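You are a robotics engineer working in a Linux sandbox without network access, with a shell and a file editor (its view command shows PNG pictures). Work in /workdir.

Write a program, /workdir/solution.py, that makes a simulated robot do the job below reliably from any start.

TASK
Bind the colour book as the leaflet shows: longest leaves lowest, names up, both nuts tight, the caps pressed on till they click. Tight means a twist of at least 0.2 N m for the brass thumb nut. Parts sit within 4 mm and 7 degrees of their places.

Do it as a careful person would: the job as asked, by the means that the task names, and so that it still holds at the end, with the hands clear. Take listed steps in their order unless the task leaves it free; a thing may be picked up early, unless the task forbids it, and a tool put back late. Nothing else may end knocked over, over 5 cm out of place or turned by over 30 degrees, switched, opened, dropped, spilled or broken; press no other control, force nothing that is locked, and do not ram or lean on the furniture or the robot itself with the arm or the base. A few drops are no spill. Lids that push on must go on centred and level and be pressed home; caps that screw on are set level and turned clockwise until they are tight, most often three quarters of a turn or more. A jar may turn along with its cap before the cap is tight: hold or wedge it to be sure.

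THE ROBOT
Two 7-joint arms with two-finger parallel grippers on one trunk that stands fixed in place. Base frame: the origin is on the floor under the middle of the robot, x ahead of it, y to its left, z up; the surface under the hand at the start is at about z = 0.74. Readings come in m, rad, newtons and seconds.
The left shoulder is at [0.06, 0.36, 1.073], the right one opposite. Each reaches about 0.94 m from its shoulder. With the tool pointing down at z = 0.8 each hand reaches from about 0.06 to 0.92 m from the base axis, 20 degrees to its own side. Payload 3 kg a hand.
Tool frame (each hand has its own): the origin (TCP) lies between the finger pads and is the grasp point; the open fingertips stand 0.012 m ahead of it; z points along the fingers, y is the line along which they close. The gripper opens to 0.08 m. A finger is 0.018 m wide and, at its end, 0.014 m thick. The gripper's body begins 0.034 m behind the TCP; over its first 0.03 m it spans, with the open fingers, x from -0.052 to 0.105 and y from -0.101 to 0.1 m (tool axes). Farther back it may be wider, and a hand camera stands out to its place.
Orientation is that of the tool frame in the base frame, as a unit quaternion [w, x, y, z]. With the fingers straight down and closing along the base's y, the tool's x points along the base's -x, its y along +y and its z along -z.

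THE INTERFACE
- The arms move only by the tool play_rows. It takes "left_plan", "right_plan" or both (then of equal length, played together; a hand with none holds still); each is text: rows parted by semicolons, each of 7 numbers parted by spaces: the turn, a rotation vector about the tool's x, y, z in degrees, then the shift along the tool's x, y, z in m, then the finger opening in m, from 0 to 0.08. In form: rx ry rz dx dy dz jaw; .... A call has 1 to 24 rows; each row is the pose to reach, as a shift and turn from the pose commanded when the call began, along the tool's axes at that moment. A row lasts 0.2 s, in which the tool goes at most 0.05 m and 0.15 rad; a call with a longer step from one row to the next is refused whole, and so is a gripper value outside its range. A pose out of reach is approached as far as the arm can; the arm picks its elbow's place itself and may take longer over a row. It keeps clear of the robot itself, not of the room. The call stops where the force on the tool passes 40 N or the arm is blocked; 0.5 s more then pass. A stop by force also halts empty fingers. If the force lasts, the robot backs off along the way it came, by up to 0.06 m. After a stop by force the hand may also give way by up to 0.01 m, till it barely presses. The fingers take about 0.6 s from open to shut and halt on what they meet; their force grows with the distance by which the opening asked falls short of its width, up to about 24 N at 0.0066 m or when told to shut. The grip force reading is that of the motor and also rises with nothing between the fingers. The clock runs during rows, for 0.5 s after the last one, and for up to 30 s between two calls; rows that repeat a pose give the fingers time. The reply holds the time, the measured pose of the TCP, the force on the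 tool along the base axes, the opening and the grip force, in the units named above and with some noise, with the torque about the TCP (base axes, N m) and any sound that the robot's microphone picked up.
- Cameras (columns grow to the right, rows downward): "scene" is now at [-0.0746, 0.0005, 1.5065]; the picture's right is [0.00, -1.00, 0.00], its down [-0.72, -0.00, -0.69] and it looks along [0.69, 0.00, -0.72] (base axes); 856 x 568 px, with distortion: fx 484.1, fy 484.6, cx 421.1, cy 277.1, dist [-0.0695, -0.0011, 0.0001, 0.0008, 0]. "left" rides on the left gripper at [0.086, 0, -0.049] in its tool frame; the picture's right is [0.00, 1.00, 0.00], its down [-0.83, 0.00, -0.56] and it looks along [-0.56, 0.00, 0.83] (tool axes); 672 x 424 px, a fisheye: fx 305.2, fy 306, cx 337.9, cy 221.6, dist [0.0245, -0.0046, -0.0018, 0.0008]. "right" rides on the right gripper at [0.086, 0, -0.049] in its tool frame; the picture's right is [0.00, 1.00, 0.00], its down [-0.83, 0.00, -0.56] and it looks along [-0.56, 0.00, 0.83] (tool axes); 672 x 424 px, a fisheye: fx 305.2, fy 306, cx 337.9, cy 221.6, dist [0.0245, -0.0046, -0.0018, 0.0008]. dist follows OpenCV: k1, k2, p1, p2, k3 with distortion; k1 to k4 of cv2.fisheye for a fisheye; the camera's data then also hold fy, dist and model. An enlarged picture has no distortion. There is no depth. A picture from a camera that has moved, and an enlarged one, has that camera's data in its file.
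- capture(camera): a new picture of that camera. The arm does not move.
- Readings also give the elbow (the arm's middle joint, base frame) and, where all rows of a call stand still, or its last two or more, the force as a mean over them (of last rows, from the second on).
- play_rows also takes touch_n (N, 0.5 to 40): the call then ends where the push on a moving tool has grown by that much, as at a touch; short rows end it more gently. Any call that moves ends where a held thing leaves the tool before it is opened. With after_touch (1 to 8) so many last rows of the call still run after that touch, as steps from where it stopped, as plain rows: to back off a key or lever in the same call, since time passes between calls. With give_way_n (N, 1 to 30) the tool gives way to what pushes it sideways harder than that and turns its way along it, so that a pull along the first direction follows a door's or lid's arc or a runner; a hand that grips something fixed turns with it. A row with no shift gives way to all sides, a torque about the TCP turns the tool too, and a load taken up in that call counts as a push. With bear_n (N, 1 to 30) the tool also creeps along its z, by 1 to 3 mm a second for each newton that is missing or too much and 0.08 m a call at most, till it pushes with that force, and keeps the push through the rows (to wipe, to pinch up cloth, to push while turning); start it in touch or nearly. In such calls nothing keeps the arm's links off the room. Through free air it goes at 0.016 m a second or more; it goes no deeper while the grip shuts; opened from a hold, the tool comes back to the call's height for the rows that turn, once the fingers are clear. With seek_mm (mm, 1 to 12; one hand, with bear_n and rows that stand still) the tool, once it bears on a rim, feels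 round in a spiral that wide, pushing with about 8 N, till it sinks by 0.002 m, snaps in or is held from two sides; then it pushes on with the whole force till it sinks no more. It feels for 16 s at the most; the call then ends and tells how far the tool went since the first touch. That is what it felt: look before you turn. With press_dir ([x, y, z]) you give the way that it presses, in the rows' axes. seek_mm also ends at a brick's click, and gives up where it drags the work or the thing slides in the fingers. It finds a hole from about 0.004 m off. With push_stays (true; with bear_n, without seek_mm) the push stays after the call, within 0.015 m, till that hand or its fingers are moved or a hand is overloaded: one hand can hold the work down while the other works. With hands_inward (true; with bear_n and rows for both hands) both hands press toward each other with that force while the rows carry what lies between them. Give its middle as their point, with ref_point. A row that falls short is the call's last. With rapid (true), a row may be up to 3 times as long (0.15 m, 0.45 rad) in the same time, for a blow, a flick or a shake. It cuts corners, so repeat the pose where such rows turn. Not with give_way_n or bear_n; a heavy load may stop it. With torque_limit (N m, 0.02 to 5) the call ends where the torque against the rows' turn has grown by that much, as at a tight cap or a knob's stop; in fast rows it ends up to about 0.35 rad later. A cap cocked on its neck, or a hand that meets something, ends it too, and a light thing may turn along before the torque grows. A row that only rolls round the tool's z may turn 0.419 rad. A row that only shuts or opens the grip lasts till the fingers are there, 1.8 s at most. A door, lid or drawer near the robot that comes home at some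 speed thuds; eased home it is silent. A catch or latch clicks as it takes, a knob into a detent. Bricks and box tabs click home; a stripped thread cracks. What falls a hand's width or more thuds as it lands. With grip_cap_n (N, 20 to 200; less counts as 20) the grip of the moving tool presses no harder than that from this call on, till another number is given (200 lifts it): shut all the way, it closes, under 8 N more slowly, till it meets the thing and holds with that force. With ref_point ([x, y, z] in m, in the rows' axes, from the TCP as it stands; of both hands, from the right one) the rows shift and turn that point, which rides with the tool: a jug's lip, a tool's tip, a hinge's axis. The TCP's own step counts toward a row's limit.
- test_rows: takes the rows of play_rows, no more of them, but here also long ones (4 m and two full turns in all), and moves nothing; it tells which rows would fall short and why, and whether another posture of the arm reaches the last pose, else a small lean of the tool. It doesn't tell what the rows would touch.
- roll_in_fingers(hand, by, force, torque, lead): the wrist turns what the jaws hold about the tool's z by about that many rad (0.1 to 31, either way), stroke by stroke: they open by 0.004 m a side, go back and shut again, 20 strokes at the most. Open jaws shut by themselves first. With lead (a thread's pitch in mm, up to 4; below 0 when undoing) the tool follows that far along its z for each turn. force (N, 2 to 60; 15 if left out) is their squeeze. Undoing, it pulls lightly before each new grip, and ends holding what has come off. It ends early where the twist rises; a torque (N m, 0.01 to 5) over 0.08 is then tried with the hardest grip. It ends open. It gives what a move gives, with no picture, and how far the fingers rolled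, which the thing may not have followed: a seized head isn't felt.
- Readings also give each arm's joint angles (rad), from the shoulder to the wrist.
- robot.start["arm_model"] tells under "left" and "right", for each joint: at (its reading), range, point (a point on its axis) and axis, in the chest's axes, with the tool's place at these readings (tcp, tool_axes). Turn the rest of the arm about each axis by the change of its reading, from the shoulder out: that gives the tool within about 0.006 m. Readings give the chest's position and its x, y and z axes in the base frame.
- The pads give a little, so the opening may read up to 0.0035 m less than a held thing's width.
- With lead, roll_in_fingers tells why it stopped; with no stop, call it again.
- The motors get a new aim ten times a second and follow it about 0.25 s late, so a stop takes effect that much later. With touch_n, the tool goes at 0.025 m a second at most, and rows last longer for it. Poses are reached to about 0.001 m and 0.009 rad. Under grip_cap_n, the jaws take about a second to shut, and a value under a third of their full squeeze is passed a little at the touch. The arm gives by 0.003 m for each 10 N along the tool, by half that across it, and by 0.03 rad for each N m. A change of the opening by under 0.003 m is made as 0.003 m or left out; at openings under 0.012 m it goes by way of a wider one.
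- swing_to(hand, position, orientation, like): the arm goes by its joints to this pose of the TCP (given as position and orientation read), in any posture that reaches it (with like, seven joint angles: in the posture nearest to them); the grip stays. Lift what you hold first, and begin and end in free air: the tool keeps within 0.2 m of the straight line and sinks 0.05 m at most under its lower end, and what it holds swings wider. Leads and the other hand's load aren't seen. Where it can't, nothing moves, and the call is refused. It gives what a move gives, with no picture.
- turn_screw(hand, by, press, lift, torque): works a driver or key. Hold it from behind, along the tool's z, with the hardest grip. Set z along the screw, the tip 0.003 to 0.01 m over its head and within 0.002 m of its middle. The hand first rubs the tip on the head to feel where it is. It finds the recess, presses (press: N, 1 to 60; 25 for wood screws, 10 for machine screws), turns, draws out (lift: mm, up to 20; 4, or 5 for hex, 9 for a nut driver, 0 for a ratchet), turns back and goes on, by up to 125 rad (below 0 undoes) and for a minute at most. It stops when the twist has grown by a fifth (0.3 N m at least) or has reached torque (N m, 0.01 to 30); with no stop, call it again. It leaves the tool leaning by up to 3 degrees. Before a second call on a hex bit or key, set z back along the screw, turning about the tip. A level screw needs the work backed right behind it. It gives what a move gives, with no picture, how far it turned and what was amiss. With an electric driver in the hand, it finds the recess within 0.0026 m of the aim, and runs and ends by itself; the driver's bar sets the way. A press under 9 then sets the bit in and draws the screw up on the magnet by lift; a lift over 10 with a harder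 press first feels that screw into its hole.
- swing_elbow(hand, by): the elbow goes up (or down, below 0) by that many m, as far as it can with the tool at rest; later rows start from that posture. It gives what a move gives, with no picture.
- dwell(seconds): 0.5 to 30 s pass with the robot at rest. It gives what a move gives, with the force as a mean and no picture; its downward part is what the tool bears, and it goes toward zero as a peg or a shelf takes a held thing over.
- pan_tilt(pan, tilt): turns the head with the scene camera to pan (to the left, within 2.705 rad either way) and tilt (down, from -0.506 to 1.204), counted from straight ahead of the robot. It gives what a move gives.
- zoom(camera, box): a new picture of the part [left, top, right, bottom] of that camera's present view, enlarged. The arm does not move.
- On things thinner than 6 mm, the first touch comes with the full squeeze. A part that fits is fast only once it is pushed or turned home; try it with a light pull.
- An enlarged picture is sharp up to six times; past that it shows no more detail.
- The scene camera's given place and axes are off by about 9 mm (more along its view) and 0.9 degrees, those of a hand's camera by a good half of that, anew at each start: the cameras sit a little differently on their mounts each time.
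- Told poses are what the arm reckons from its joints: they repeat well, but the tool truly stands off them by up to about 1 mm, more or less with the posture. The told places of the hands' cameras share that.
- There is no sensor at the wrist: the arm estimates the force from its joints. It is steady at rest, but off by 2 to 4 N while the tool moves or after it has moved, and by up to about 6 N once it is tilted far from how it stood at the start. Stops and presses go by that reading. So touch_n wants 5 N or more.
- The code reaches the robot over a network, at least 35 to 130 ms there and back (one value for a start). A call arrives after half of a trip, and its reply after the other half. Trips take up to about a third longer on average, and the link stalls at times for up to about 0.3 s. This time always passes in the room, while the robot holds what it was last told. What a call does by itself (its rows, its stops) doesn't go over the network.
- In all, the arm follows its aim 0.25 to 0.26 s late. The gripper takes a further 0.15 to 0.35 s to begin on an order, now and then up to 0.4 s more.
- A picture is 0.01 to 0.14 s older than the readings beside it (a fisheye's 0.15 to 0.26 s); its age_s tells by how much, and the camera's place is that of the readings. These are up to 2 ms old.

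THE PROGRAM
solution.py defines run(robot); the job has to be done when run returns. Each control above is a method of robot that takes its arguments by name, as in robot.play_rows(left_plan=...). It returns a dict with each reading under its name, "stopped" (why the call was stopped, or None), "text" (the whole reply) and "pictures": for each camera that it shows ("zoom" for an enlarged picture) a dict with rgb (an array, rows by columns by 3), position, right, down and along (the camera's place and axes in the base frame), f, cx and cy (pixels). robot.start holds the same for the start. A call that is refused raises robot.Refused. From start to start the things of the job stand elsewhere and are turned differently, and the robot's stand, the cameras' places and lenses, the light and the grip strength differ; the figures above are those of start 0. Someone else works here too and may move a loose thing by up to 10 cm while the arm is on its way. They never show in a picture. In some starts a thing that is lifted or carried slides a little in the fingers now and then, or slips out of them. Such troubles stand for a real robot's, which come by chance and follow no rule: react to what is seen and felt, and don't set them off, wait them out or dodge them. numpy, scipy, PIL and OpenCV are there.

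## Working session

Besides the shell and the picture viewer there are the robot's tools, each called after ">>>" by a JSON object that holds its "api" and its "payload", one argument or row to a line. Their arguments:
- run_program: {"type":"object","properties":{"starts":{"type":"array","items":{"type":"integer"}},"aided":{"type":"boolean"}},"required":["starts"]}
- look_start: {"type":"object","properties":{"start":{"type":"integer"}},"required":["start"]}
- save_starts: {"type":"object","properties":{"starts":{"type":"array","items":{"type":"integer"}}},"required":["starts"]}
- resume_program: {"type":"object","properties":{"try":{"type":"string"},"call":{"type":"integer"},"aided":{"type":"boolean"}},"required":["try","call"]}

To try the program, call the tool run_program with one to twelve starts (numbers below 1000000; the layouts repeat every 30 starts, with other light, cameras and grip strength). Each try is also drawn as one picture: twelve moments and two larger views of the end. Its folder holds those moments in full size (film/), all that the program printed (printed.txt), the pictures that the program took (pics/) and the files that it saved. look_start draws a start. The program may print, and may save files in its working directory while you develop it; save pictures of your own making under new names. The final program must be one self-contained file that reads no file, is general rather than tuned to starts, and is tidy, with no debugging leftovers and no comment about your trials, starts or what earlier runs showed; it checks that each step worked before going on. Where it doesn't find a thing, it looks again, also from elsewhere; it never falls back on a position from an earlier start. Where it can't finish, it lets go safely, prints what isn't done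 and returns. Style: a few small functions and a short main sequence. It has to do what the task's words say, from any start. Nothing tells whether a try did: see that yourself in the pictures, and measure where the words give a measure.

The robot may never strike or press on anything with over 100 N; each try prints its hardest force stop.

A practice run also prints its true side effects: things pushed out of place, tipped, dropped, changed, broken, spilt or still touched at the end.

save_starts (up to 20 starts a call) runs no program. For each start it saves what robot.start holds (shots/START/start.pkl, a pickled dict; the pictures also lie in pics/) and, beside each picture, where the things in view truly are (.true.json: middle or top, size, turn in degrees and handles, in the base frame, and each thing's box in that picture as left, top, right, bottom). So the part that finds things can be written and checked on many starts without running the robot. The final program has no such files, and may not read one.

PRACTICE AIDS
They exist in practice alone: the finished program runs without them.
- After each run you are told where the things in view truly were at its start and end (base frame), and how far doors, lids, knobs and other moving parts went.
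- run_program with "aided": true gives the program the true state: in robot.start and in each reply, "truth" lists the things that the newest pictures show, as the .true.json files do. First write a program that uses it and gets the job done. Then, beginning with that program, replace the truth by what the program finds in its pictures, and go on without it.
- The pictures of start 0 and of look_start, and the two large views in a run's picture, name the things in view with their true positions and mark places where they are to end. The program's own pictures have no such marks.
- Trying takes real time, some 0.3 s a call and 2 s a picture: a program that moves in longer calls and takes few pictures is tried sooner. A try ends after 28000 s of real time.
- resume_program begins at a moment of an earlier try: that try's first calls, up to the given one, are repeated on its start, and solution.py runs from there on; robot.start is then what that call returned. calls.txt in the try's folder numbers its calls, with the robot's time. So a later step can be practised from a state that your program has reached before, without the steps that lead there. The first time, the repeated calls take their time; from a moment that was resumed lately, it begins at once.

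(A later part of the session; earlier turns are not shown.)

```bash
cd /workdir && ls && wc -l src/*.py dev/m*.py
```

```text
__pycache__
dev
pics
runs
shots
solution.py
src
start0
tools
  180 src/a_core.py
  243 src/b_plates.py
  201 src/c_arm.py
  133 src/d_survey.py
  134 src/e_stack.py
   97 src/f_small.py
   19 dev/m1.py
   19 dev/m2.py
   15 dev/m3.py
   17 dev/m4.py
   26 dev/m5.py
   31 dev/m6.py
   28 dev/m7.py
 1143 total
```

```bash
cd /workdir && cat src/a_core.py src/c_arm.py
```

```text
"""Bind the colour book: stack the leaves on their posts, lay the bar, tighten the nuts, cap the posts.

Lengths are in metres and angles in degrees. A frame is a 4 x 4 matrix in the robot's base frame.
A hand's attitude is a yaw (where its camera side points) and a lean (camera side up when positive).
"""
import itertools
from dataclasses import dataclass

import cv2
import numpy as np
from scipy import ndimage
from scipy.optimize import least_squares
from scipy.spatial.transform import Rotation
import pickle, time  #DBG
LOG = open('log.txt', 'a')  #DBG
SHOTS = [0]  #DBG
np.set_printoptions(precision=4, suppress=True, linewidth=200)  #DBG
def log(*a): print(*a, file=LOG); LOG.flush()  #DBG

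# Heights of the work place.
TABLE = 0.740
MAT = TABLE + 0.0085
LEAF_REST = MAT + 0.013
BOARD = MAT + 0.012
PLAIN_TIP = BOARD + 0.0545
THREAD_TIP = BOARD + 0.0565

# Sizes of the parts.
LENGTHS = (0.156, 0.141, 0.126, 0.111, 0.096, 0.081, 0.066)
LEAF_WIDTH, LEAF_THICK, LEAF_HEAD = 0.0454, 0.005, 0.014
BAR_LENGTH, BAR_WIDTH, BAR_THICK = 0.132, 0.024, 0.007
PITCH, HOLE_RADIUS, POST_RADIUS = 0.024, 0.0038, 0.003
BAR_SEAT = BOARD + len(LENGTHS) * LEAF_THICK + BAR_THICK

UP = np.array([0.0, 0.0, 1.0])
FINGERS_DOWN = np.diag([1.0, -1.0, -1.0, 1.0])


class Trouble(Exception):
    """A step did not work out."""


# ---------------------------------------------------------------- geometry

def frame(position, yaw=0.0, pitch=0.0, roll=0.0):
    T = np.eye(4)
    T[:3, :3] = Rotation.from_euler("ZXY", [yaw, roll, pitch], degrees=True).as_matrix()
    T[:3, 3] = position
    return T


def nudged(T, step):
    """The frame turned about its origin by step[:3] (rad) and shifted by step[3:], in its own axes."""
    D = np.eye(4)
    D[:3, :3] = Rotation.from_rotvec(step[:3]).as_matrix()
    D[:3, 3] = step[3:6]
    return T @ D


def step_between(A, B):
    """The turn and shift, in A's axes, that make B of A."""
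    D = np.linalg.inv(A) @ B
    return np.r_[Rotation.from_matrix(D[:3, :3]).as_rotvec(), D[:3, 3]]


def carry(T, points):
    return np.asarray(points, float) @ T[:3, :3].T + T[:3, 3]


def heading(vector):
    return float(np.degrees(np.arctan2(vector[1], vector[0])))


def tilt_of(axis):
    return float(np.degrees(np.arccos(np.clip(axis[2], -1, 1))))


def wrap(angle, centre=0.0):
    return (angle - centre + 180) % 360 - 180 + centre


def spokes(count):
    a = np.linspace(0, 2 * np.pi, count, endpoint=False)
    return np.stack([np.cos(a), np.sin(a), np.zeros(count)], 1)


@dataclass
class Pose:
    """Where a hand is to be; roll is the slope of the line along which its fingers close."""
    position: np.ndarray
    yaw: float
    lean: float
    roll: float = 0.0

    @property
    def angles(self):
        return np.array([self.yaw, self.lean, self.roll])

    @property
    def matrix(self):
        return frame(self.position, self.yaw, -self.lean, self.roll) @ FINGERS_DOWN

    def shifted(self, step):
        return Pose(self.position + step, *self.angles)

    def at_height(self, z):
        return self.shifted((z - self.position[2]) * UP)

    def towards(self, other, share):
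        return Pose(self.position + share * (other.position - self.position),
                    *self.angles + share * (other.angles - self.angles))


def pose_putting(point, place, *angles):
    """The pose that brings a point of the tool frame to a place."""
    return Pose(place - carry(Pose(np.zeros(3), *angles).matrix, point), *angles)


# ---------------------------------------------------------------- pictures

def camera_frame(picture):
    T = np.eye(4)
    T[:3, :3] = Rotation.from_matrix(np.array([picture[k] for k in ("right", "down", "along")]).T).as_matrix()
    T[:3, 3] = picture["position"]
    return T


class View:
    """A picture and the camera that took it; `fix` corrects the camera's seat on its mount."""

    def __init__(self, picture, fix=np.zeros(6), tool=None, opening=0.0):
        self.picture, self.tool, self.opening = picture, tool, opening
        self.told = camera_frame(picture)
        self.T = nudged(self.told, fix)
        self.light = None

    def project(self, points, camera=None):
        T, lens = self.T if camera is None else camera, self.picture
        X = (np.asarray(points) - T[:3, 3]) @ T[:3, :3]
        xy = X[..., :2] / np.maximum(X[..., 2:], 1e-4)
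        if lens.get("model") == "fisheye":
            r = np.linalg.norm(xy, axis=-1, keepdims=True) + 1e-9
            angle = np.arctan(r)
            xy = xy / r * angle * np.polyval([*lens["dist"][::-1], 1], angle ** 2)
        return xy * [lens["f"], lens.get("fy", lens["f"])] + [lens["cx"], lens["cy"]]

    def sees(self, points, margin=3):
        uv, size = self.project(points), np.array(self.picture["rgb"].shape[1::-1])
        return np.all((uv > margin) & (uv < size - 1 - margin), axis=-1) & ~self.behind_fingers(points)

    def behind_fingers(self, points):
        """Whether the lines of sight to these points pass through the fingers or the hand."""
        if self.tool is None:
            return np.zeros(np.shape(points)[:-1], bool)
        eye, points = (carry(np.linalg.inv(self.tool), p) for p in (self.T[:3, 3], points))
        hidden = False
        for x in (-0.010, 0.0, 0.010):
            share = (x - eye[0]) / (points[..., 0] - eye[0] - 1e-9)
            hit = eye + share[..., None] * (points - eye)
            side = np.abs(hit[..., 1]) - self.opening / 2
            finger = (side > -0.0015) & (side < 0.016 + np.maximum(-hit[..., 2], 0)) & (hit[..., 2] < 0.0135)
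            hidden = hidden | ((share > 0) & (share < 1.1) & (finger | (hit[..., 2] < -0.03)))
        return hidden

    def colours(self, points):
        """Logarithmic colours at a sheet of points, so that differences are ratios of light."""
        if self.light is None:
            self.light = np.log(self.picture["rgb"].astype(np.float32) + 12)
        uv = np.clip(self.project(points), -9, 9999).astype(np.float32)
        return cv2.remap(self.light, uv[..., 0], uv[..., 1], cv2.INTER_LINEAR, borderMode=cv2.BORDER_REPLICATE)

    def from_above(self, z, reach, step):
        """The level plane at height z round the camera: its points and their colours."""
        ticks = np.arange(-reach, reach, step)
        x, y = np.meshgrid(self.T[0, 3] + ticks, self.T[1, 3] + ticks, indexing="ij")
        points = np.stack([x, y, np.full_like(x, z)], -1)
        return points, self.colours(points)

    def pixel_size(self, point):
        return np.linalg.norm(point - self.T[:3, 3]) / self.picture["f"]


# ---------------------------------------------------------------- the arms

LONGEST_STRETCH = 0.712


class Slipped(Trouble):
    """What the hand held has left it."""


def pad_corner(lean):
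    """The finger pads' lowest corner in the tool frame."""
    return np.array([-0.009 * np.sign(lean), 0, 0.013])


def hand_boxes(jaw):
    """The half of the hand at y > 0 as boxes in the tool frame: housing, two cameras, finger and finger tip."""
    w = jaw / 2
    return np.array([[(-0.024, 0, -0.1), (0.024, 0.101, -0.034)],
                     [(-0.052, 0, -0.08), (-0.02, 0.016, -0.04)],
                     [(0.06, 0, -0.07), (0.102, 0.016, -0.039)],
                     [(-0.01, w + 0.006, -0.034), (0.01, w + 0.026, -0.014)],
                     [(-0.009, w, -0.014), (0.009, w + 0.014, 0.012)]])


def clearance(pose, jaw, points):
    """How near the hand comes to any of these points."""
    points = carry(np.linalg.inv(pose.matrix), points)[:, None]
    points[..., 1] = np.abs(points[..., 1])
    low, high = hand_boxes(jaw).transpose(1, 0, 2)
    return np.linalg.norm(np.maximum(np.maximum(low - points, points - high), 0), axis=2).min()


def post_lines(board):
    return carry(board, np.vstack([np.linspace(post * [1, 1, 0], post, 12) for post in POSTS]))


def leg(start, end, speed=1.0):
    """Poses for the rows from one pose to another, starting and ending softly."""
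    turn = np.linalg.norm(end.angles - start.angles)
    count = int(max(np.linalg.norm(end.position - start.position) / 0.044, turn / 7.6) / speed) + 1
    shares = np.cumsum([0.5] + [1.0] * (count - 1) + [0.4, 0.1])
    return [start.towards(end, share) for share in shares / shares[-1]]


class Arm:
    def __init__(self, robot, side):
        self.robot, self.side = robot, side
        self.outward = 1 if side == "left" else -1
        self.shoulder = np.array([0.06, 0.36 * self.outward, 1.073])
        self.pose, self.jaw, self.held = Pose(None, 140.0 * self.outward, 0.0), 0.08, 0.0
        self.read(robot.start)
        self.aim = self.T
        self.mount = np.linalg.inv(self.T) @ camera_frame(robot.start["pictures"][side])
        self.lens = robot.start["pictures"][side]
        self.fix = np.zeros(6)
        self.board = None
        self.partner = None

    def read(self, reply):
        w, *xyz = reply[self.side + "_orientation"]
        self.T = np.eye(4)
        self.T[:3, :3] = Rotation.from_quat([*xyz, w]).as_matrix()
        self.T[:3, 3] = reply[self.side + "_position"]
        self.pose = self.pose_of(self.T)
        self.width = reply[self.side + "_width"]
        self.force = np.array(reply[self.side + "_force"])
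        self.moment = np.array(reply[self.side + "_moment"])
        self.joints = reply[self.side + "_joint angles"]
        self.stopped = reply["stopped"]
        self.reply = reply  #DBG

    def pose_of(self, T):
        yaw, roll, pitch = Rotation.from_matrix((T @ FINGERS_DOWN)[:3, :3]).as_euler("ZXY", degrees=True)
        return Pose(T[:3, 3].copy(), wrap(yaw, self.pose.yaw), -pitch, roll)

    @property
    def asked(self):
        return self.pose_of(self.aim)

    def plan(self, rows):
        """The text for rows given as (pose, opening)."""
        steps = [(step_between(self.aim, pose.matrix), jaw) for pose, jaw in rows]
        return {self.side + "_plan": "; ".join(
            " ".join(f"{v:.5f}" for v in (*np.degrees(step[:3]), *step[3:], jaw)) for step, jaw in steps)}

    def play(self, rows, **options):
        self.jaw = rows[-1][1]
        self.read(self.robot.play_rows(**self.plan(rows), **options))
        self.aim = self.T if self.stopped else rows[-1][0].matrix
        r = self.reply; log('   ', self.side[0], len(rows), 'err', ((self.pose.position - rows[-1][0].position) * 1e3).round(1), round(self.pose.yaw - rows[-1][0].yaw, 1), round(self.pose.lean - rows[-1][0].lean, 1), 'at', self.pose.position, round(self.pose.yaw), round(self.pose.lean), round(self.pose.roll, 1), 'f', self.force, 'w', self.width, 'j', np.round(r[self.side + '_joint angles'], 1), r['clock'], options or '', self.stopped or '', {k: v for k, v in r.items() if k[:4] not in ('left', 'righ', 'ches', 'head', 'text', 'cloc', 'stop', 'pict', 'trut')} or '')  #DBG
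        if self.held and self.width < self.held - 0.005:
            self.held = 0.0
            raise Slipped("a part slipped out of the fingers")

    def go(self, target, jaw=None, speed=1.0, **options):
        """Move in a straight line; tells whether the hand got there without being stopped."""
        jaw = self.jaw if jaw is None else jaw
        for pieces in range(len(leg(self.asked, target, speed)) // 21 + 1, 0, -1):
            poses = leg(self.asked, self.asked.towards(target, 1 / pieces), speed)
            self.play([(pose, jaw) for pose in poses + poses[-1:]][:24], **options)
            if self.stopped:
                return False
        return True

    def off(self, target):
        """How far the fingers' surroundings are from where a pose would have them."""
        turn = np.radians(np.linalg.norm(self.pose.angles - target.angles))
        return np.linalg.norm(self.pose.position - target.position) + 0.04 * turn

    def reach(self, target, jaw=None, within=0.004):
        """Move through free air, and correct till the hand is there."""
        for _ in range(3):
            self.go(target, jaw)
            there = self.off(target) < within
            self.aim = nudged(self.aim, step_between(self.aim, self.T) * (0.3 if there else 1.0))
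            if there:
                return
            if self.off(target) > 0.008:
                break
        if self.off(target) > 0.005:
            raise Trouble(f"the {self.side} hand does not get to {target.position.round(3)}")

    def cross(self, target, jaw=None, within=0.004):
        """Move at height, drawing the arm in on the way where the straight line is out of reach."""
        limit = max(LONGEST_STRETCH, self.stretch(self.asked), self.stretch(target)) + 0.001
        inward = (self.shoulder - target.position) * [1, 1, 0]
        for pull in np.arange(0, 0.3, 0.02):
            via = self.asked.towards(target, 0.5).shifted(pull * inward)
            if max(map(self.stretch, leg(self.asked, via) + leg(via, target))) < limit:
                break
        if pull:
            self.go(via, jaw)
        self.reach(target, jaw, within)

    def travel(self, target, jaw=None, within=0.004, height=0.87):
        """Rise, cross over and come down."""
        if abs(self.joints[2]) > 1.5:
            self.park()
        height = max(height, target.position[2])
        if self.pose.position[2] < height - 0.02:
            self.reach(self.pose.at_height(height))
        if target.position[2] < height - 0.02:
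            self.cross(target.at_height(height), jaw)
        self.cross(target, jaw, within)

    def fingers(self, jaw):
        self.held = 0.0
        self.play([(self.asked, jaw)] * 2)

    def grip(self, size):
        """Shut the fingers; tells whether they hold a thing of that size."""
        self.fingers(0.0)
        if abs(self.width - (size - 0.001)) < 0.0035:
            self.held = self.width
        return bool(self.held)

    def park(self):
        """Stand aside, and unwind the shoulder if the elbow has wandered round it."""
        rest = Pose(np.array([0.62, 0.46 * self.outward, 0.98]), 40.0 * self.outward, 10.0)
        if self.off(rest) > 0.02:
            self.go(self.pose.at_height(max(self.pose.position[2], 0.93)))
            self.go(rest)
        if abs(self.joints[2]) > 0.4:
            x, y, z, w = Rotation.from_matrix(rest.matrix[:3, :3]).as_quat()
            self.read(self.robot.swing_to(hand=self.side, position=rest.position.tolist(), orientation=[w, x, y, z],
                                          like=[0.15 * self.outward, 0.2, 0.0, 2.1, 0.0, 0.8, -2.2]))
            log('   swing', self.pose.position, self.pose.angles, self.joints, self.reply['clock'], self.stopped)  #DBG
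        self.aim = self.T

    def take_turn(self):
        self.partner.park()

    def look(self, points=None):
        """A new picture, enlarged round the points if some are given."""
        if points is None:
            picture = self.robot.capture(camera=self.side)["pictures"][self.side]
        else:
            uv = View(self.lens).project(points, nudged(self.T @ self.mount, self.fix))
            size = np.array(self.lens["rgb"].shape[1::-1])
            half = np.clip(np.ptp(uv, axis=0).max() / 2 + 8, 50, 160)
            middle = np.clip((uv.min(0) + uv.max(0)) / 2, half, size - 1 - half)
            box = [int(v) for v in (*(middle - half), *(middle + half))]
            picture = self.robot.zoom(camera=self.side, box=box)["pictures"]["zoom"]
        SHOTS[0] += 1; log('  shot', SHOTS[0]); pickle.dump(dict(picture={k: v for k, v in picture.items() if k != 'rgb'}, jpg=cv2.imencode('.png', picture['rgb'])[1], fix=self.fix, tool=self.T, opening=self.width), open('shot%03d.pkl' % SHOTS[0], 'wb'))  #DBG
        return View(picture, self.fix, self.T, self.width)

    def bearing(self, place):
        return heading(np.asarray(place) - self.shoulder)

    def looking_at(self, place, distance, yaw=0.0, lean=28.0):
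        """The pose with a place in the middle of the camera's picture."""
        return pose_putting(carry(nudged(self.mount, self.fix), [0, 0, distance]), np.asarray(place), yaw, lean)

    def stretch(self, pose):
        """How far the wrist is from the shoulder at best; the arm's straight length is 0.719 m."""
        axis = pose.matrix[:3, 2]
        line = pose.position - 0.207 * axis - self.shoulder
        along = line @ axis
        return np.hypot(along, np.linalg.norm(line - along * axis) - 0.088)
```

```bash
cd /workdir && cat src/b_plates.py src/d_survey.py
```

```text
# ---------------------------------------------------------------- finding flat parts and posts

LYING = (0.004, 0.004, 0.05, 0.002, 0.002, 0.001)
LOOSE = (0.1, 0.1, 0.1, 0.004, 0.004, 0.004)
HELD = (0.01, 0.05, 0.02, 0.004, 0.002, 0.003)


def ring(centre, radius, count=32):
    """Edge points of a hole or post, with directions leading off the plain surface round it."""
    return np.hstack([centre + radius * spokes(count), -spokes(count)])


def straight(start, end, outward):
    count = int(np.linalg.norm(np.subtract(end, start)) / 0.002)
    return np.hstack([np.linspace(start, end, count + 4)[2:-2], np.tile(outward, (count, 1))])


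@dataclass
class Plate:
    """A leaf or the bar. Its frame lies in its top face amid its holes; a leaf reaches out along -x."""
    length: float
    T: np.ndarray
    redness: float = 0.0
    fit: float = 0.0

    @property
    def is_bar(self):
        return self.length == BAR_LENGTH

    @property
    def thick(self):
        return BAR_THICK if self.is_bar else LEAF_THICK

    @property
    def width(self):
        return BAR_WIDTH if self.is_bar else LEAF_WIDTH

    @property
    def gape(self):
        """How wide the fingers open for it; there is little room between the bar and the board."""
        return self.width + (0.006 if self.is_bar else 0.014)

    @property
    def holes(self):
        places = (-2, -1, 1, 2) if self.is_bar else (-0.5, 0.5)
        return np.array([[0, PITCH * k, 0] for k in places])

    @property
    def corners(self):
        front, back, side = ((BAR_WIDTH / 2, -BAR_WIDTH / 2, BAR_LENGTH / 2) if self.is_bar
                             else (LEAF_HEAD, LEAF_HEAD - self.length, LEAF_WIDTH / 2))
        return np.array([[front, -side, 0], [front, side, 0], [back, side, 0], [back, -side, 0]])

    @property
    def middle(self):
        return carry(self.T, self.corners.mean(0))

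    @property
    def edges(self):
        """Its sides and holes; a leaf's far end, where the name is printed, is left out."""
        c = self.corners
        sides = [straight(c[k], c[(k + 1) % 4], spokes(4)[k]) for k in range(4) if self.is_bar or k != 2]
        return sides + [ring(hole, HOLE_RADIUS) for hole in self.holes]


def first_edges(view, points, directions, span):
    """Walk across each expected edge: how far off the first clear change of colour lies, and if there is one."""
    pixel = view.pixel_size(points.mean(0))
    steps = np.arange(-span - 3 * pixel, span + 3 * pixel, pixel / 2)
    lines = points[:, None] + directions[:, None] * steps[None, :, None]
    along = np.cross(directions, points - view.T[:3, 3])
    along *= pixel / np.linalg.norm(along, axis=1)[:, None]
    colours = np.exp([view.colours(lines + k * along[:, None]) for k in (-2, -1, 0, 1, 2)]).mean(0)
    colours /= colours.mean(1, keepdims=True)
    slope = 2 * np.linalg.norm(ndimage.gaussian_filter1d(colours, 2.0, axis=1, order=1), axis=2)
    inner = slope[:, 1:-1]
    peaks = (inner >= slope[:, :-2]) & (inner > slope[:, 2:]) & (np.abs(steps[1:-1]) < span)
    peaks &= inner > np.maximum(0.3 * (inner * peaks).max(1, keepdims=True), 0.03)
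    row, k = np.arange(len(points)), peaks.argmax(1) + 1
    before, top, after = slope[row, k - 1], slope[row, k], slope[row, k + 1]
    offsets = steps[k] + pixel / 4 * (before - after) / np.minimum(before - 2 * top + after, -1e-6)
    return offsets, peaks.any(1) & view.sees(points, 6)


def best_shift(view, edges, T, span, step, turn=0.0):
    """The frame shifted and turned in its own plane to where the picture has most contrast across these edges."""
    ticks = np.arange(-span, span + step / 2, step)
    shifts = np.array([(x, y, 0) for x in ticks for y in ticks])
    turns = int(np.radians(turn) * np.abs(edges[:, :2]).max() / step / 2 + 0.5)
    best = (0.0, T)
    for turned in (T @ frame([0, 0, 0], yaw) for yaw in np.linspace(-turn, turn, 2 * turns + 1) * bool(turns)):
        inner, outer = (view.colours(carry(turned, shifts[:, None] + edges[:, :3] + k * step * edges[:, 3:]))
                        for k in (-1, 1))
        contrast = np.tanh(np.linalg.norm(inner - outer, axis=2) / 0.25).mean(1)
        if contrast.max() > best[0]:
            best = (contrast.max(), turned @ frame(shifts[contrast.argmax()]))
    log('contrast', round(best[0], 2))  #DBG
    return best[1]


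def softened(misses, scale):
    """Misses for a least-squares fit in which the large ones count little."""
    return np.sign(misses) * scale * np.sqrt(np.log1p((misses / scale) ** 2))


def fit_edges(view, edges, T, freedom, spans=(0.003, 0.0015, 0.001), wall=0.0):
    """Move a frame till its edges lie on the picture's; `freedom` is the doubt in each turn (rad) and shift.

    Where the wall under an edge is in sight, the picture may have the edge anywhere on it.
    Returns the frame and, for each edge point, whether the picture has an edge there."""
    start, x, freedom = T, np.zeros(6), np.asarray(freedom)
    pixel = view.pixel_size(T[:3, 3])
    grain = max(pixel, 0.0004)
    for span in spans:
        points, directions = carry(T, edges[:, :3]), edges[:, 3:] @ T[:3, :3].T
        offsets, found = first_edges(view, points, directions, max(span, 2.5 * pixel))
        seen = view.project(points + directions * offsets[:, None])
        run = view.project(points + 1e-4 * np.cross(T[:3, 2], directions)) - view.project(points)
        across = run[:, ::-1] * [-1, 1] / (np.linalg.norm(run, axis=1)[:, None] + 1e-9)
        walls = np.maximum(((view.project(points - wall * T[:3, 2]) - view.project(points)) * across).sum(1), 0)

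        def misses(x):
            beyond = ((seen - view.project(carry(nudged(start, x * freedom), edges[:, :3]))) * across).sum(1)
            return (beyond - 0.9 * np.clip(beyond, 0, walls)) * pixel / grain

        scale, weight = max(0.7, span / grain / 8), np.sqrt(100 / len(edges))
        x = least_squares(lambda x: np.r_[weight * softened(misses(x)[found], scale), x], x, max_nfev=30).x
        T = nudged(start, x * freedom)
    return T, found & (np.abs(misses(x)) < 1.5)


def spots(view, z, reach, inner, outer):
    """Round spots in a level plane: its points, and each one's colour less that of twelve points round it."""
    points, colours = view.from_above(z, reach, 0.001)
    middle, smooth = cv2.GaussianBlur(colours, (0, 0), inner * 1000 / 2), cv2.GaussianBlur(colours, (0, 0), 0.6)
    offsets = np.round(spokes(12)[:, :2] * outer * 1000).astype(int)
    return points, np.array([middle - np.roll(smooth, k, (0, 1)) for k in offsets])


def summits(points, strength, least):
    tops = (strength == ndimage.maximum_filter(strength, 9)) & (strength > least)
    return points[tops][np.argsort(-strength[tops])]


def find_holes(view, z, reach=0.3):
    points, contrast = spots(view, z, reach, 0.003, 0.006)
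    strength = np.linalg.norm(contrast.mean(0), axis=2) - 2 * np.linalg.norm(contrast.std(0), axis=2)
    return summits(points, strength * view.sees(points), 0.12)[:120]


def hole_pairs(view, z=LEAF_REST):
    """Frames amid two holes that are a pitch apart, with y along the pair."""
    return [frame((a + b) / 2, heading(b - a) + 90) for a, b in itertools.combinations(find_holes(view, z), 2)
            if abs(np.linalg.norm(a - b) - PITCH) < 0.003]


def fit_plate(view, plate, freedom, spans=(0.003, 0.0015, 0.001), doubt=0.0):
    """The plate where the picture shows it, or None if one of its sides or holes in view is not there."""
    pieces = [piece[view.sees(carry(plate.T, piece[:, :3]), 8)] for piece in plate.edges]
    pieces = [piece for piece in pieces if len(piece) > 5]
    if len(pieces) < 5:
        return None
    T, good = fit_edges(view, np.vstack(pieces), plate.T, freedom, spans, plate.thick)
    shares = [part.mean() for part in np.split(good, np.cumsum([len(piece) for piece in pieces])[:-1])]
    plate.shares = np.round(shares, 2)  #DBG
    if min(shares) < 0.5 - doubt or np.mean(shares) < 0.8 - doubt:
        return None
    return Plate(plate.length, T, plate.redness, np.mean(shares))


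def redness_of(view, leaf):
    """Red against green in a leaf, less that of the ground beside it, which takes the camera's cast out."""
    x = np.linspace(LEAF_HEAD - leaf.length + 0.025, -0.008, 15)[:, None]
    colours = view.colours(carry(leaf.T, np.stack(np.broadcast_arrays(x, [-0.01, 0.01, -0.036, 0.036], 0.0), -1)))
    redness = colours[..., 0] - colours[..., 1]
    return float(np.median(redness[:, :2]) - np.median(redness[:, 2:]))


def leaf_length(view, leaf):
    """Which length a leaf has, by how far its sides stand out; None if its end is not in sight."""
    reach = np.arange(0.005, LENGTHS[0] + 0.02, 0.001)
    across = np.array([-0.020, 0.020, -0.029, 0.029])
    strips = carry(leaf.T, np.stack(np.broadcast_arrays(LEAF_HEAD - reach[:, None], across, 0.0), -1))
    colours = ndimage.gaussian_filter1d(view.colours(strips), 1.0, axis=0)
    contrast = np.linalg.norm(colours[:, :2] - colours[:, 2:], axis=2).mean(1)
    faint = ndimage.binary_opening(contrast < 0.45 * np.median(contrast[:55]), np.ones(6))
    end = 50 + faint[50:].argmax()
    length = min(LENGTHS, key=lambda length: abs(length - reach[end]))
    leaf.reach = reach[end]  #DBG
    return length if view.sees(strips[20:end + 6]).all() and abs(length - reach[end]) < 0.006 else None


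def find_plates(view, z=LEAF_REST, freedom=LYING):
    """The leaves and the bar that lie in plain sight at about height z."""
    found = []
    for pair, turn in itertools.product(hole_pairs(view, z), (0, 180)):
        T = pair @ frame([0, 0, 0], turn)
        leaf = fit_plate(view, Plate(LENGTHS[-1], T), freedom)
        if leaf:
            leaf.length = leaf_length(view, leaf)
            plate = leaf.length and Plate(leaf.length, leaf.T, redness_of(view, leaf), leaf.fit)
        else:
            T = T @ frame([0, 1.5 * PITCH, 0.002]) @ frame([0, 0, 0], 180 * (T[0, 0] < 0))
            plate = fit_plate(view, Plate(BAR_LENGTH, T), freedom)
        if plate and all(np.linalg.norm(plate.T[:3, 3] - other.T[:3, 3]) > 0.006 for other in found):
            found.append(plate)
    return found


POSTS = np.array([[0, PITCH * k, tip - BOARD] for k, tip in
                  ((2, THREAD_TIP), (1, PLAIN_TIP), (-1, PLAIN_TIP), (-2, THREAD_TIP))])


def find_board(view):
    """How well four bright tips stand in a row, and the board's frame: in its top face, x away from the robot."""
    points, contrast = spots(view, PLAIN_TIP, 0.25, 0.003, 0.007)
    bright = np.sort(contrast[..., 2], axis=0)[3] * view.sees(points)
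    bright = ndimage.maximum_filter(bright, 5)
    best = (0.0, None)
    for yaw in range(-40, 41, 2):
        offsets = np.round(carry(frame([0, 0, 0], yaw), POSTS)[:, :2] * 1000).astype(int)
        each = np.array([np.roll(bright, -k, (0, 1)) for k in offsets])
        score = (2 * each.min(0) + each.mean(0)) / 3
        if score.max() > best[0]:
            best = (score.max(), frame([*points.reshape(-1, 3)[score.argmax(), :2], BOARD], yaw))
    log('board', best[0])  #DBG
    return best


def fit_board(view, board, posts=POSTS):
    """The board's frame from a close picture of some of its posts' tips, or None if they are not there."""
    about = frame(posts.mean(0))
    edges = np.vstack([ring(post - drop * UP, radius, 24) for post in posts - about[:3, 3]
                       for drop, radius in ((0.0013, POST_RADIUS), (0, POST_RADIUS - 0.00115))])
    edges = edges[view.sees(carry(board @ about, edges[:, :3]), 12)]
    if len(edges) < 80:
        return None
    T = best_shift(view, edges, board @ about, 0.008, 0.0004, 5)
    T, good = fit_edges(view, edges, T, [1e-6, 1e-6, 0.02, 0.002, 0.002, 0.001], (0.0007, 0.0005, 0.0005))
    log('fit_board', (T @ np.linalg.inv(about))[:3, 3], round(heading(T[:, 0]), 2), len(edges), good.mean().round(2))  #DBG
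    return T @ np.linalg.inv(about) if good.mean() > 0.75 else None


# ---------------------------------------------------------------- getting to know the place

def hole_pixels(view, hole):
    """Where the middle of a hole lies in a picture, or None."""
    sight = hole - view.T[:3, 3]
    if tilt_of(-sight / np.linalg.norm(sight)) > 48 or not view.sees(hole + 0.008 * spokes(6)).all():
        return None
    T, good = fit_edges(view, ring(np.zeros(3), HOLE_RADIUS), frame(hole), [1e-6] * 3 + [0.003] * 3, (0.002, 0.001))
    middle = view.project(T[:3, 3])
    return middle if good.mean() > 0.75 else None


def camera_fix(views, pairs):
    """The camera's true seat on its mount, from pairs of holes seen in several views; also the pixels' misfit."""
    ends = np.array([[0, -PITCH / 2, 0], [0, PITCH / 2, 0]])
    holes = np.vstack([carry(T, ends) for T in pairs])
    sightings = []
    for view in views:
        for seen, (k, pair) in itertools.product(hole_pairs(view), enumerate(pairs)):
            agreement = seen[:3, 1] @ pair[:3, 1]
            if np.linalg.norm(seen[:3, 3] - pair[:3, 3]) < 0.04 and abs(agreement) > 0.99:
                middles = [hole_pixels(view, hole) for hole in carry(seen, ends * np.sign(agreement))]
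                if all(middle is not None for middle in middles):
                    sightings += [(view, 2 * k + end, middle) for end, middle in enumerate(middles)]
    if len(sightings) < 30:
        return None, np.inf
    groups = [(view, [k for v, k, _ in sightings if v is view], np.array([p for v, _, p in sightings if v is view]))
              for view in views]

    def misses(x):
        places = holes + np.c_[x[7:].reshape(-1, 2), np.full(len(holes), x[6])]
        return np.concatenate([(view.project(places[ks], nudged(view.told, x[:6])) - pixels).ravel()
                               for view, ks, pixels in groups if ks])

    x = least_squares(lambda x: np.r_[misses(x), x[6] / 0.0003, x[7:] / 0.05], np.zeros(7 + 2 * len(holes)),
                      loss="soft_l1", f_scale=0.7, x_scale=0.001).x
    log('calib', len(sightings), np.degrees(x[:3]), x[3:7] * 1e3, np.median(np.abs(misses(x))))  #DBG
    return x[:6], np.median(np.abs(misses(x)))


def leaf_heads(view):
    """Hole pairs that have a leaf's head round them."""
    return [T for T in hole_pairs(view) if any(
        fit_plate(view, Plate(LENGTHS[-1], T @ frame([0, 0, 0], turn)), LOOSE) for turn in (0, 180))]


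def calibrate(arm):
    """Look at the leaves' holes from several sides to learn how the hand's camera really sits."""
    for x, y in ((0.74, 0.22), (0.70, 0.12), (0.78, 0.32), (0.62, 0.25)):
        arm.travel(arm.looking_at([x, y * arm.outward, LEAF_REST], 0.25))
        pairs = leaf_heads(arm.look())
        pairs = sorted(pairs, key=lambda T: abs(T[1, 3] - y * arm.outward))[:8]
        if len(pairs) < 3:
            continue
        middle = np.mean([T[:3, 3] for T in pairs], axis=0) * [1, 1, 0] + [-0.02, 0, LEAF_REST]
        middle[0] = min(middle[0], 0.76)
        views = []
        for dx, dy, yaw, lean in ((0, 0.06, 0, 25), (0.04, -0.06, 0, 28), (-0.06, 0, 0, 20), (0, 0, 0, 2),
                                  (0, 0, 60, 10), (-0.02, 0, 120, 10), (-0.02, 0, 80, 32)):
            arm.travel(arm.looking_at(middle + [dx, dy * arm.outward, 0], 0.185, yaw * arm.outward, lean))
            views.append(arm.look())
        fix, misfit = camera_fix(views, pairs)
        if misfit < 0.35:
            arm.fix = fix
            return
    raise Trouble(f"the {arm.side} camera finds no leaves to calibrate on")


def spot_board(arm):
    """Look for the posts from one place after another, and keep the clearest sight of them."""
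    best = (0.3, None)
    for x, y in ((0.76, 0.0), (0.76, 0.12), (0.76, -0.12), (0.68, 0.05), (0.68, -0.05)):
        arm.travel(arm.looking_at([x, y, PLAIN_TIP], 0.2, 0, 30))
        best = max(best, find_board(arm.look()), key=lambda found: found[0])
        if best[0] > 0.5:
            break
    if best[1] is None:
        raise Trouble("the board's posts are not to be seen")
    arm.board = best[1]


def locate_board(arm):
    """Measure the posts from close by with this arm's own camera."""
    for _ in range(3):
        if arm.board is not None:
            tips = carry(arm.board, POSTS)
            arm.travel(arm.looking_at(tips.mean(0), 0.105, heading(arm.board[:, 0]), 28))
            arm.board = fit_board(arm.look(tips * 1.25 - tips.mean(0) * 0.25), arm.board)
            if arm.board is not None:
                return
        spot_board(arm)
    raise Trouble("the board's posts are not to be made out")


def survey(arm, places):
    """The plates that lie about as seen from over these places; where sightings differ, the closest and best counts."""
    found = []
    for x, y in places:
        arm.travel(arm.looking_at([x, y, LEAF_REST], 0.25), jaw=0.08)
        view = arm.look()
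        found += [(np.linalg.norm(plate.middle - view.T[:3, 3]), plate) for plate in find_plates(view)]
    found.sort(key=lambda item: item[0] - 2 * item[1].fit)
    plates = distinct([plate for distance, plate in found if distance < 0.35])
    log('survey', arm.side, *['\n   %d %s %.1f %.2f' % (p.length * 1e3 + .5, p.T[:3, 3], heading(p.T[:, 0]), p.redness) for p in plates])  #DBG
    return plates


def distinct(plates):
    kept = []
    for plate in plates:
        if all(np.linalg.norm(plate.middle - other.middle) > 0.02 for other in kept):
            kept.append(plate)
    return kept


def take_stock(arms):
    """Find the board, the bar and the leaves; these as (green, red) pairs, the longest first."""
    plates = []
    for back, sides in ((0.10, (0.15, 0.29)), (0.17, (0.05, 0.22, 0.38)), (0.02, (0.12, 0.25, 0.38))):
        for arm in arms:
            arm.take_turn()
            if arm.board is None:
                calibrate(arm)
                arm.board = arm.partner.board
                locate_board(arm)
            x, y = arm.board[:2, 3]
            plates = distinct(survey(arm, [(x - back, y + arm.outward * side) for side in sides]) + plates)
        pairs = [sorted((p for p in plates if p.length == length), key=lambda p: p.redness) for length in LENGTHS]
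        if all(len(pair) == 2 for pair in pairs):
            return pairs
    raise Trouble("not all of the leaves are to be seen")
```

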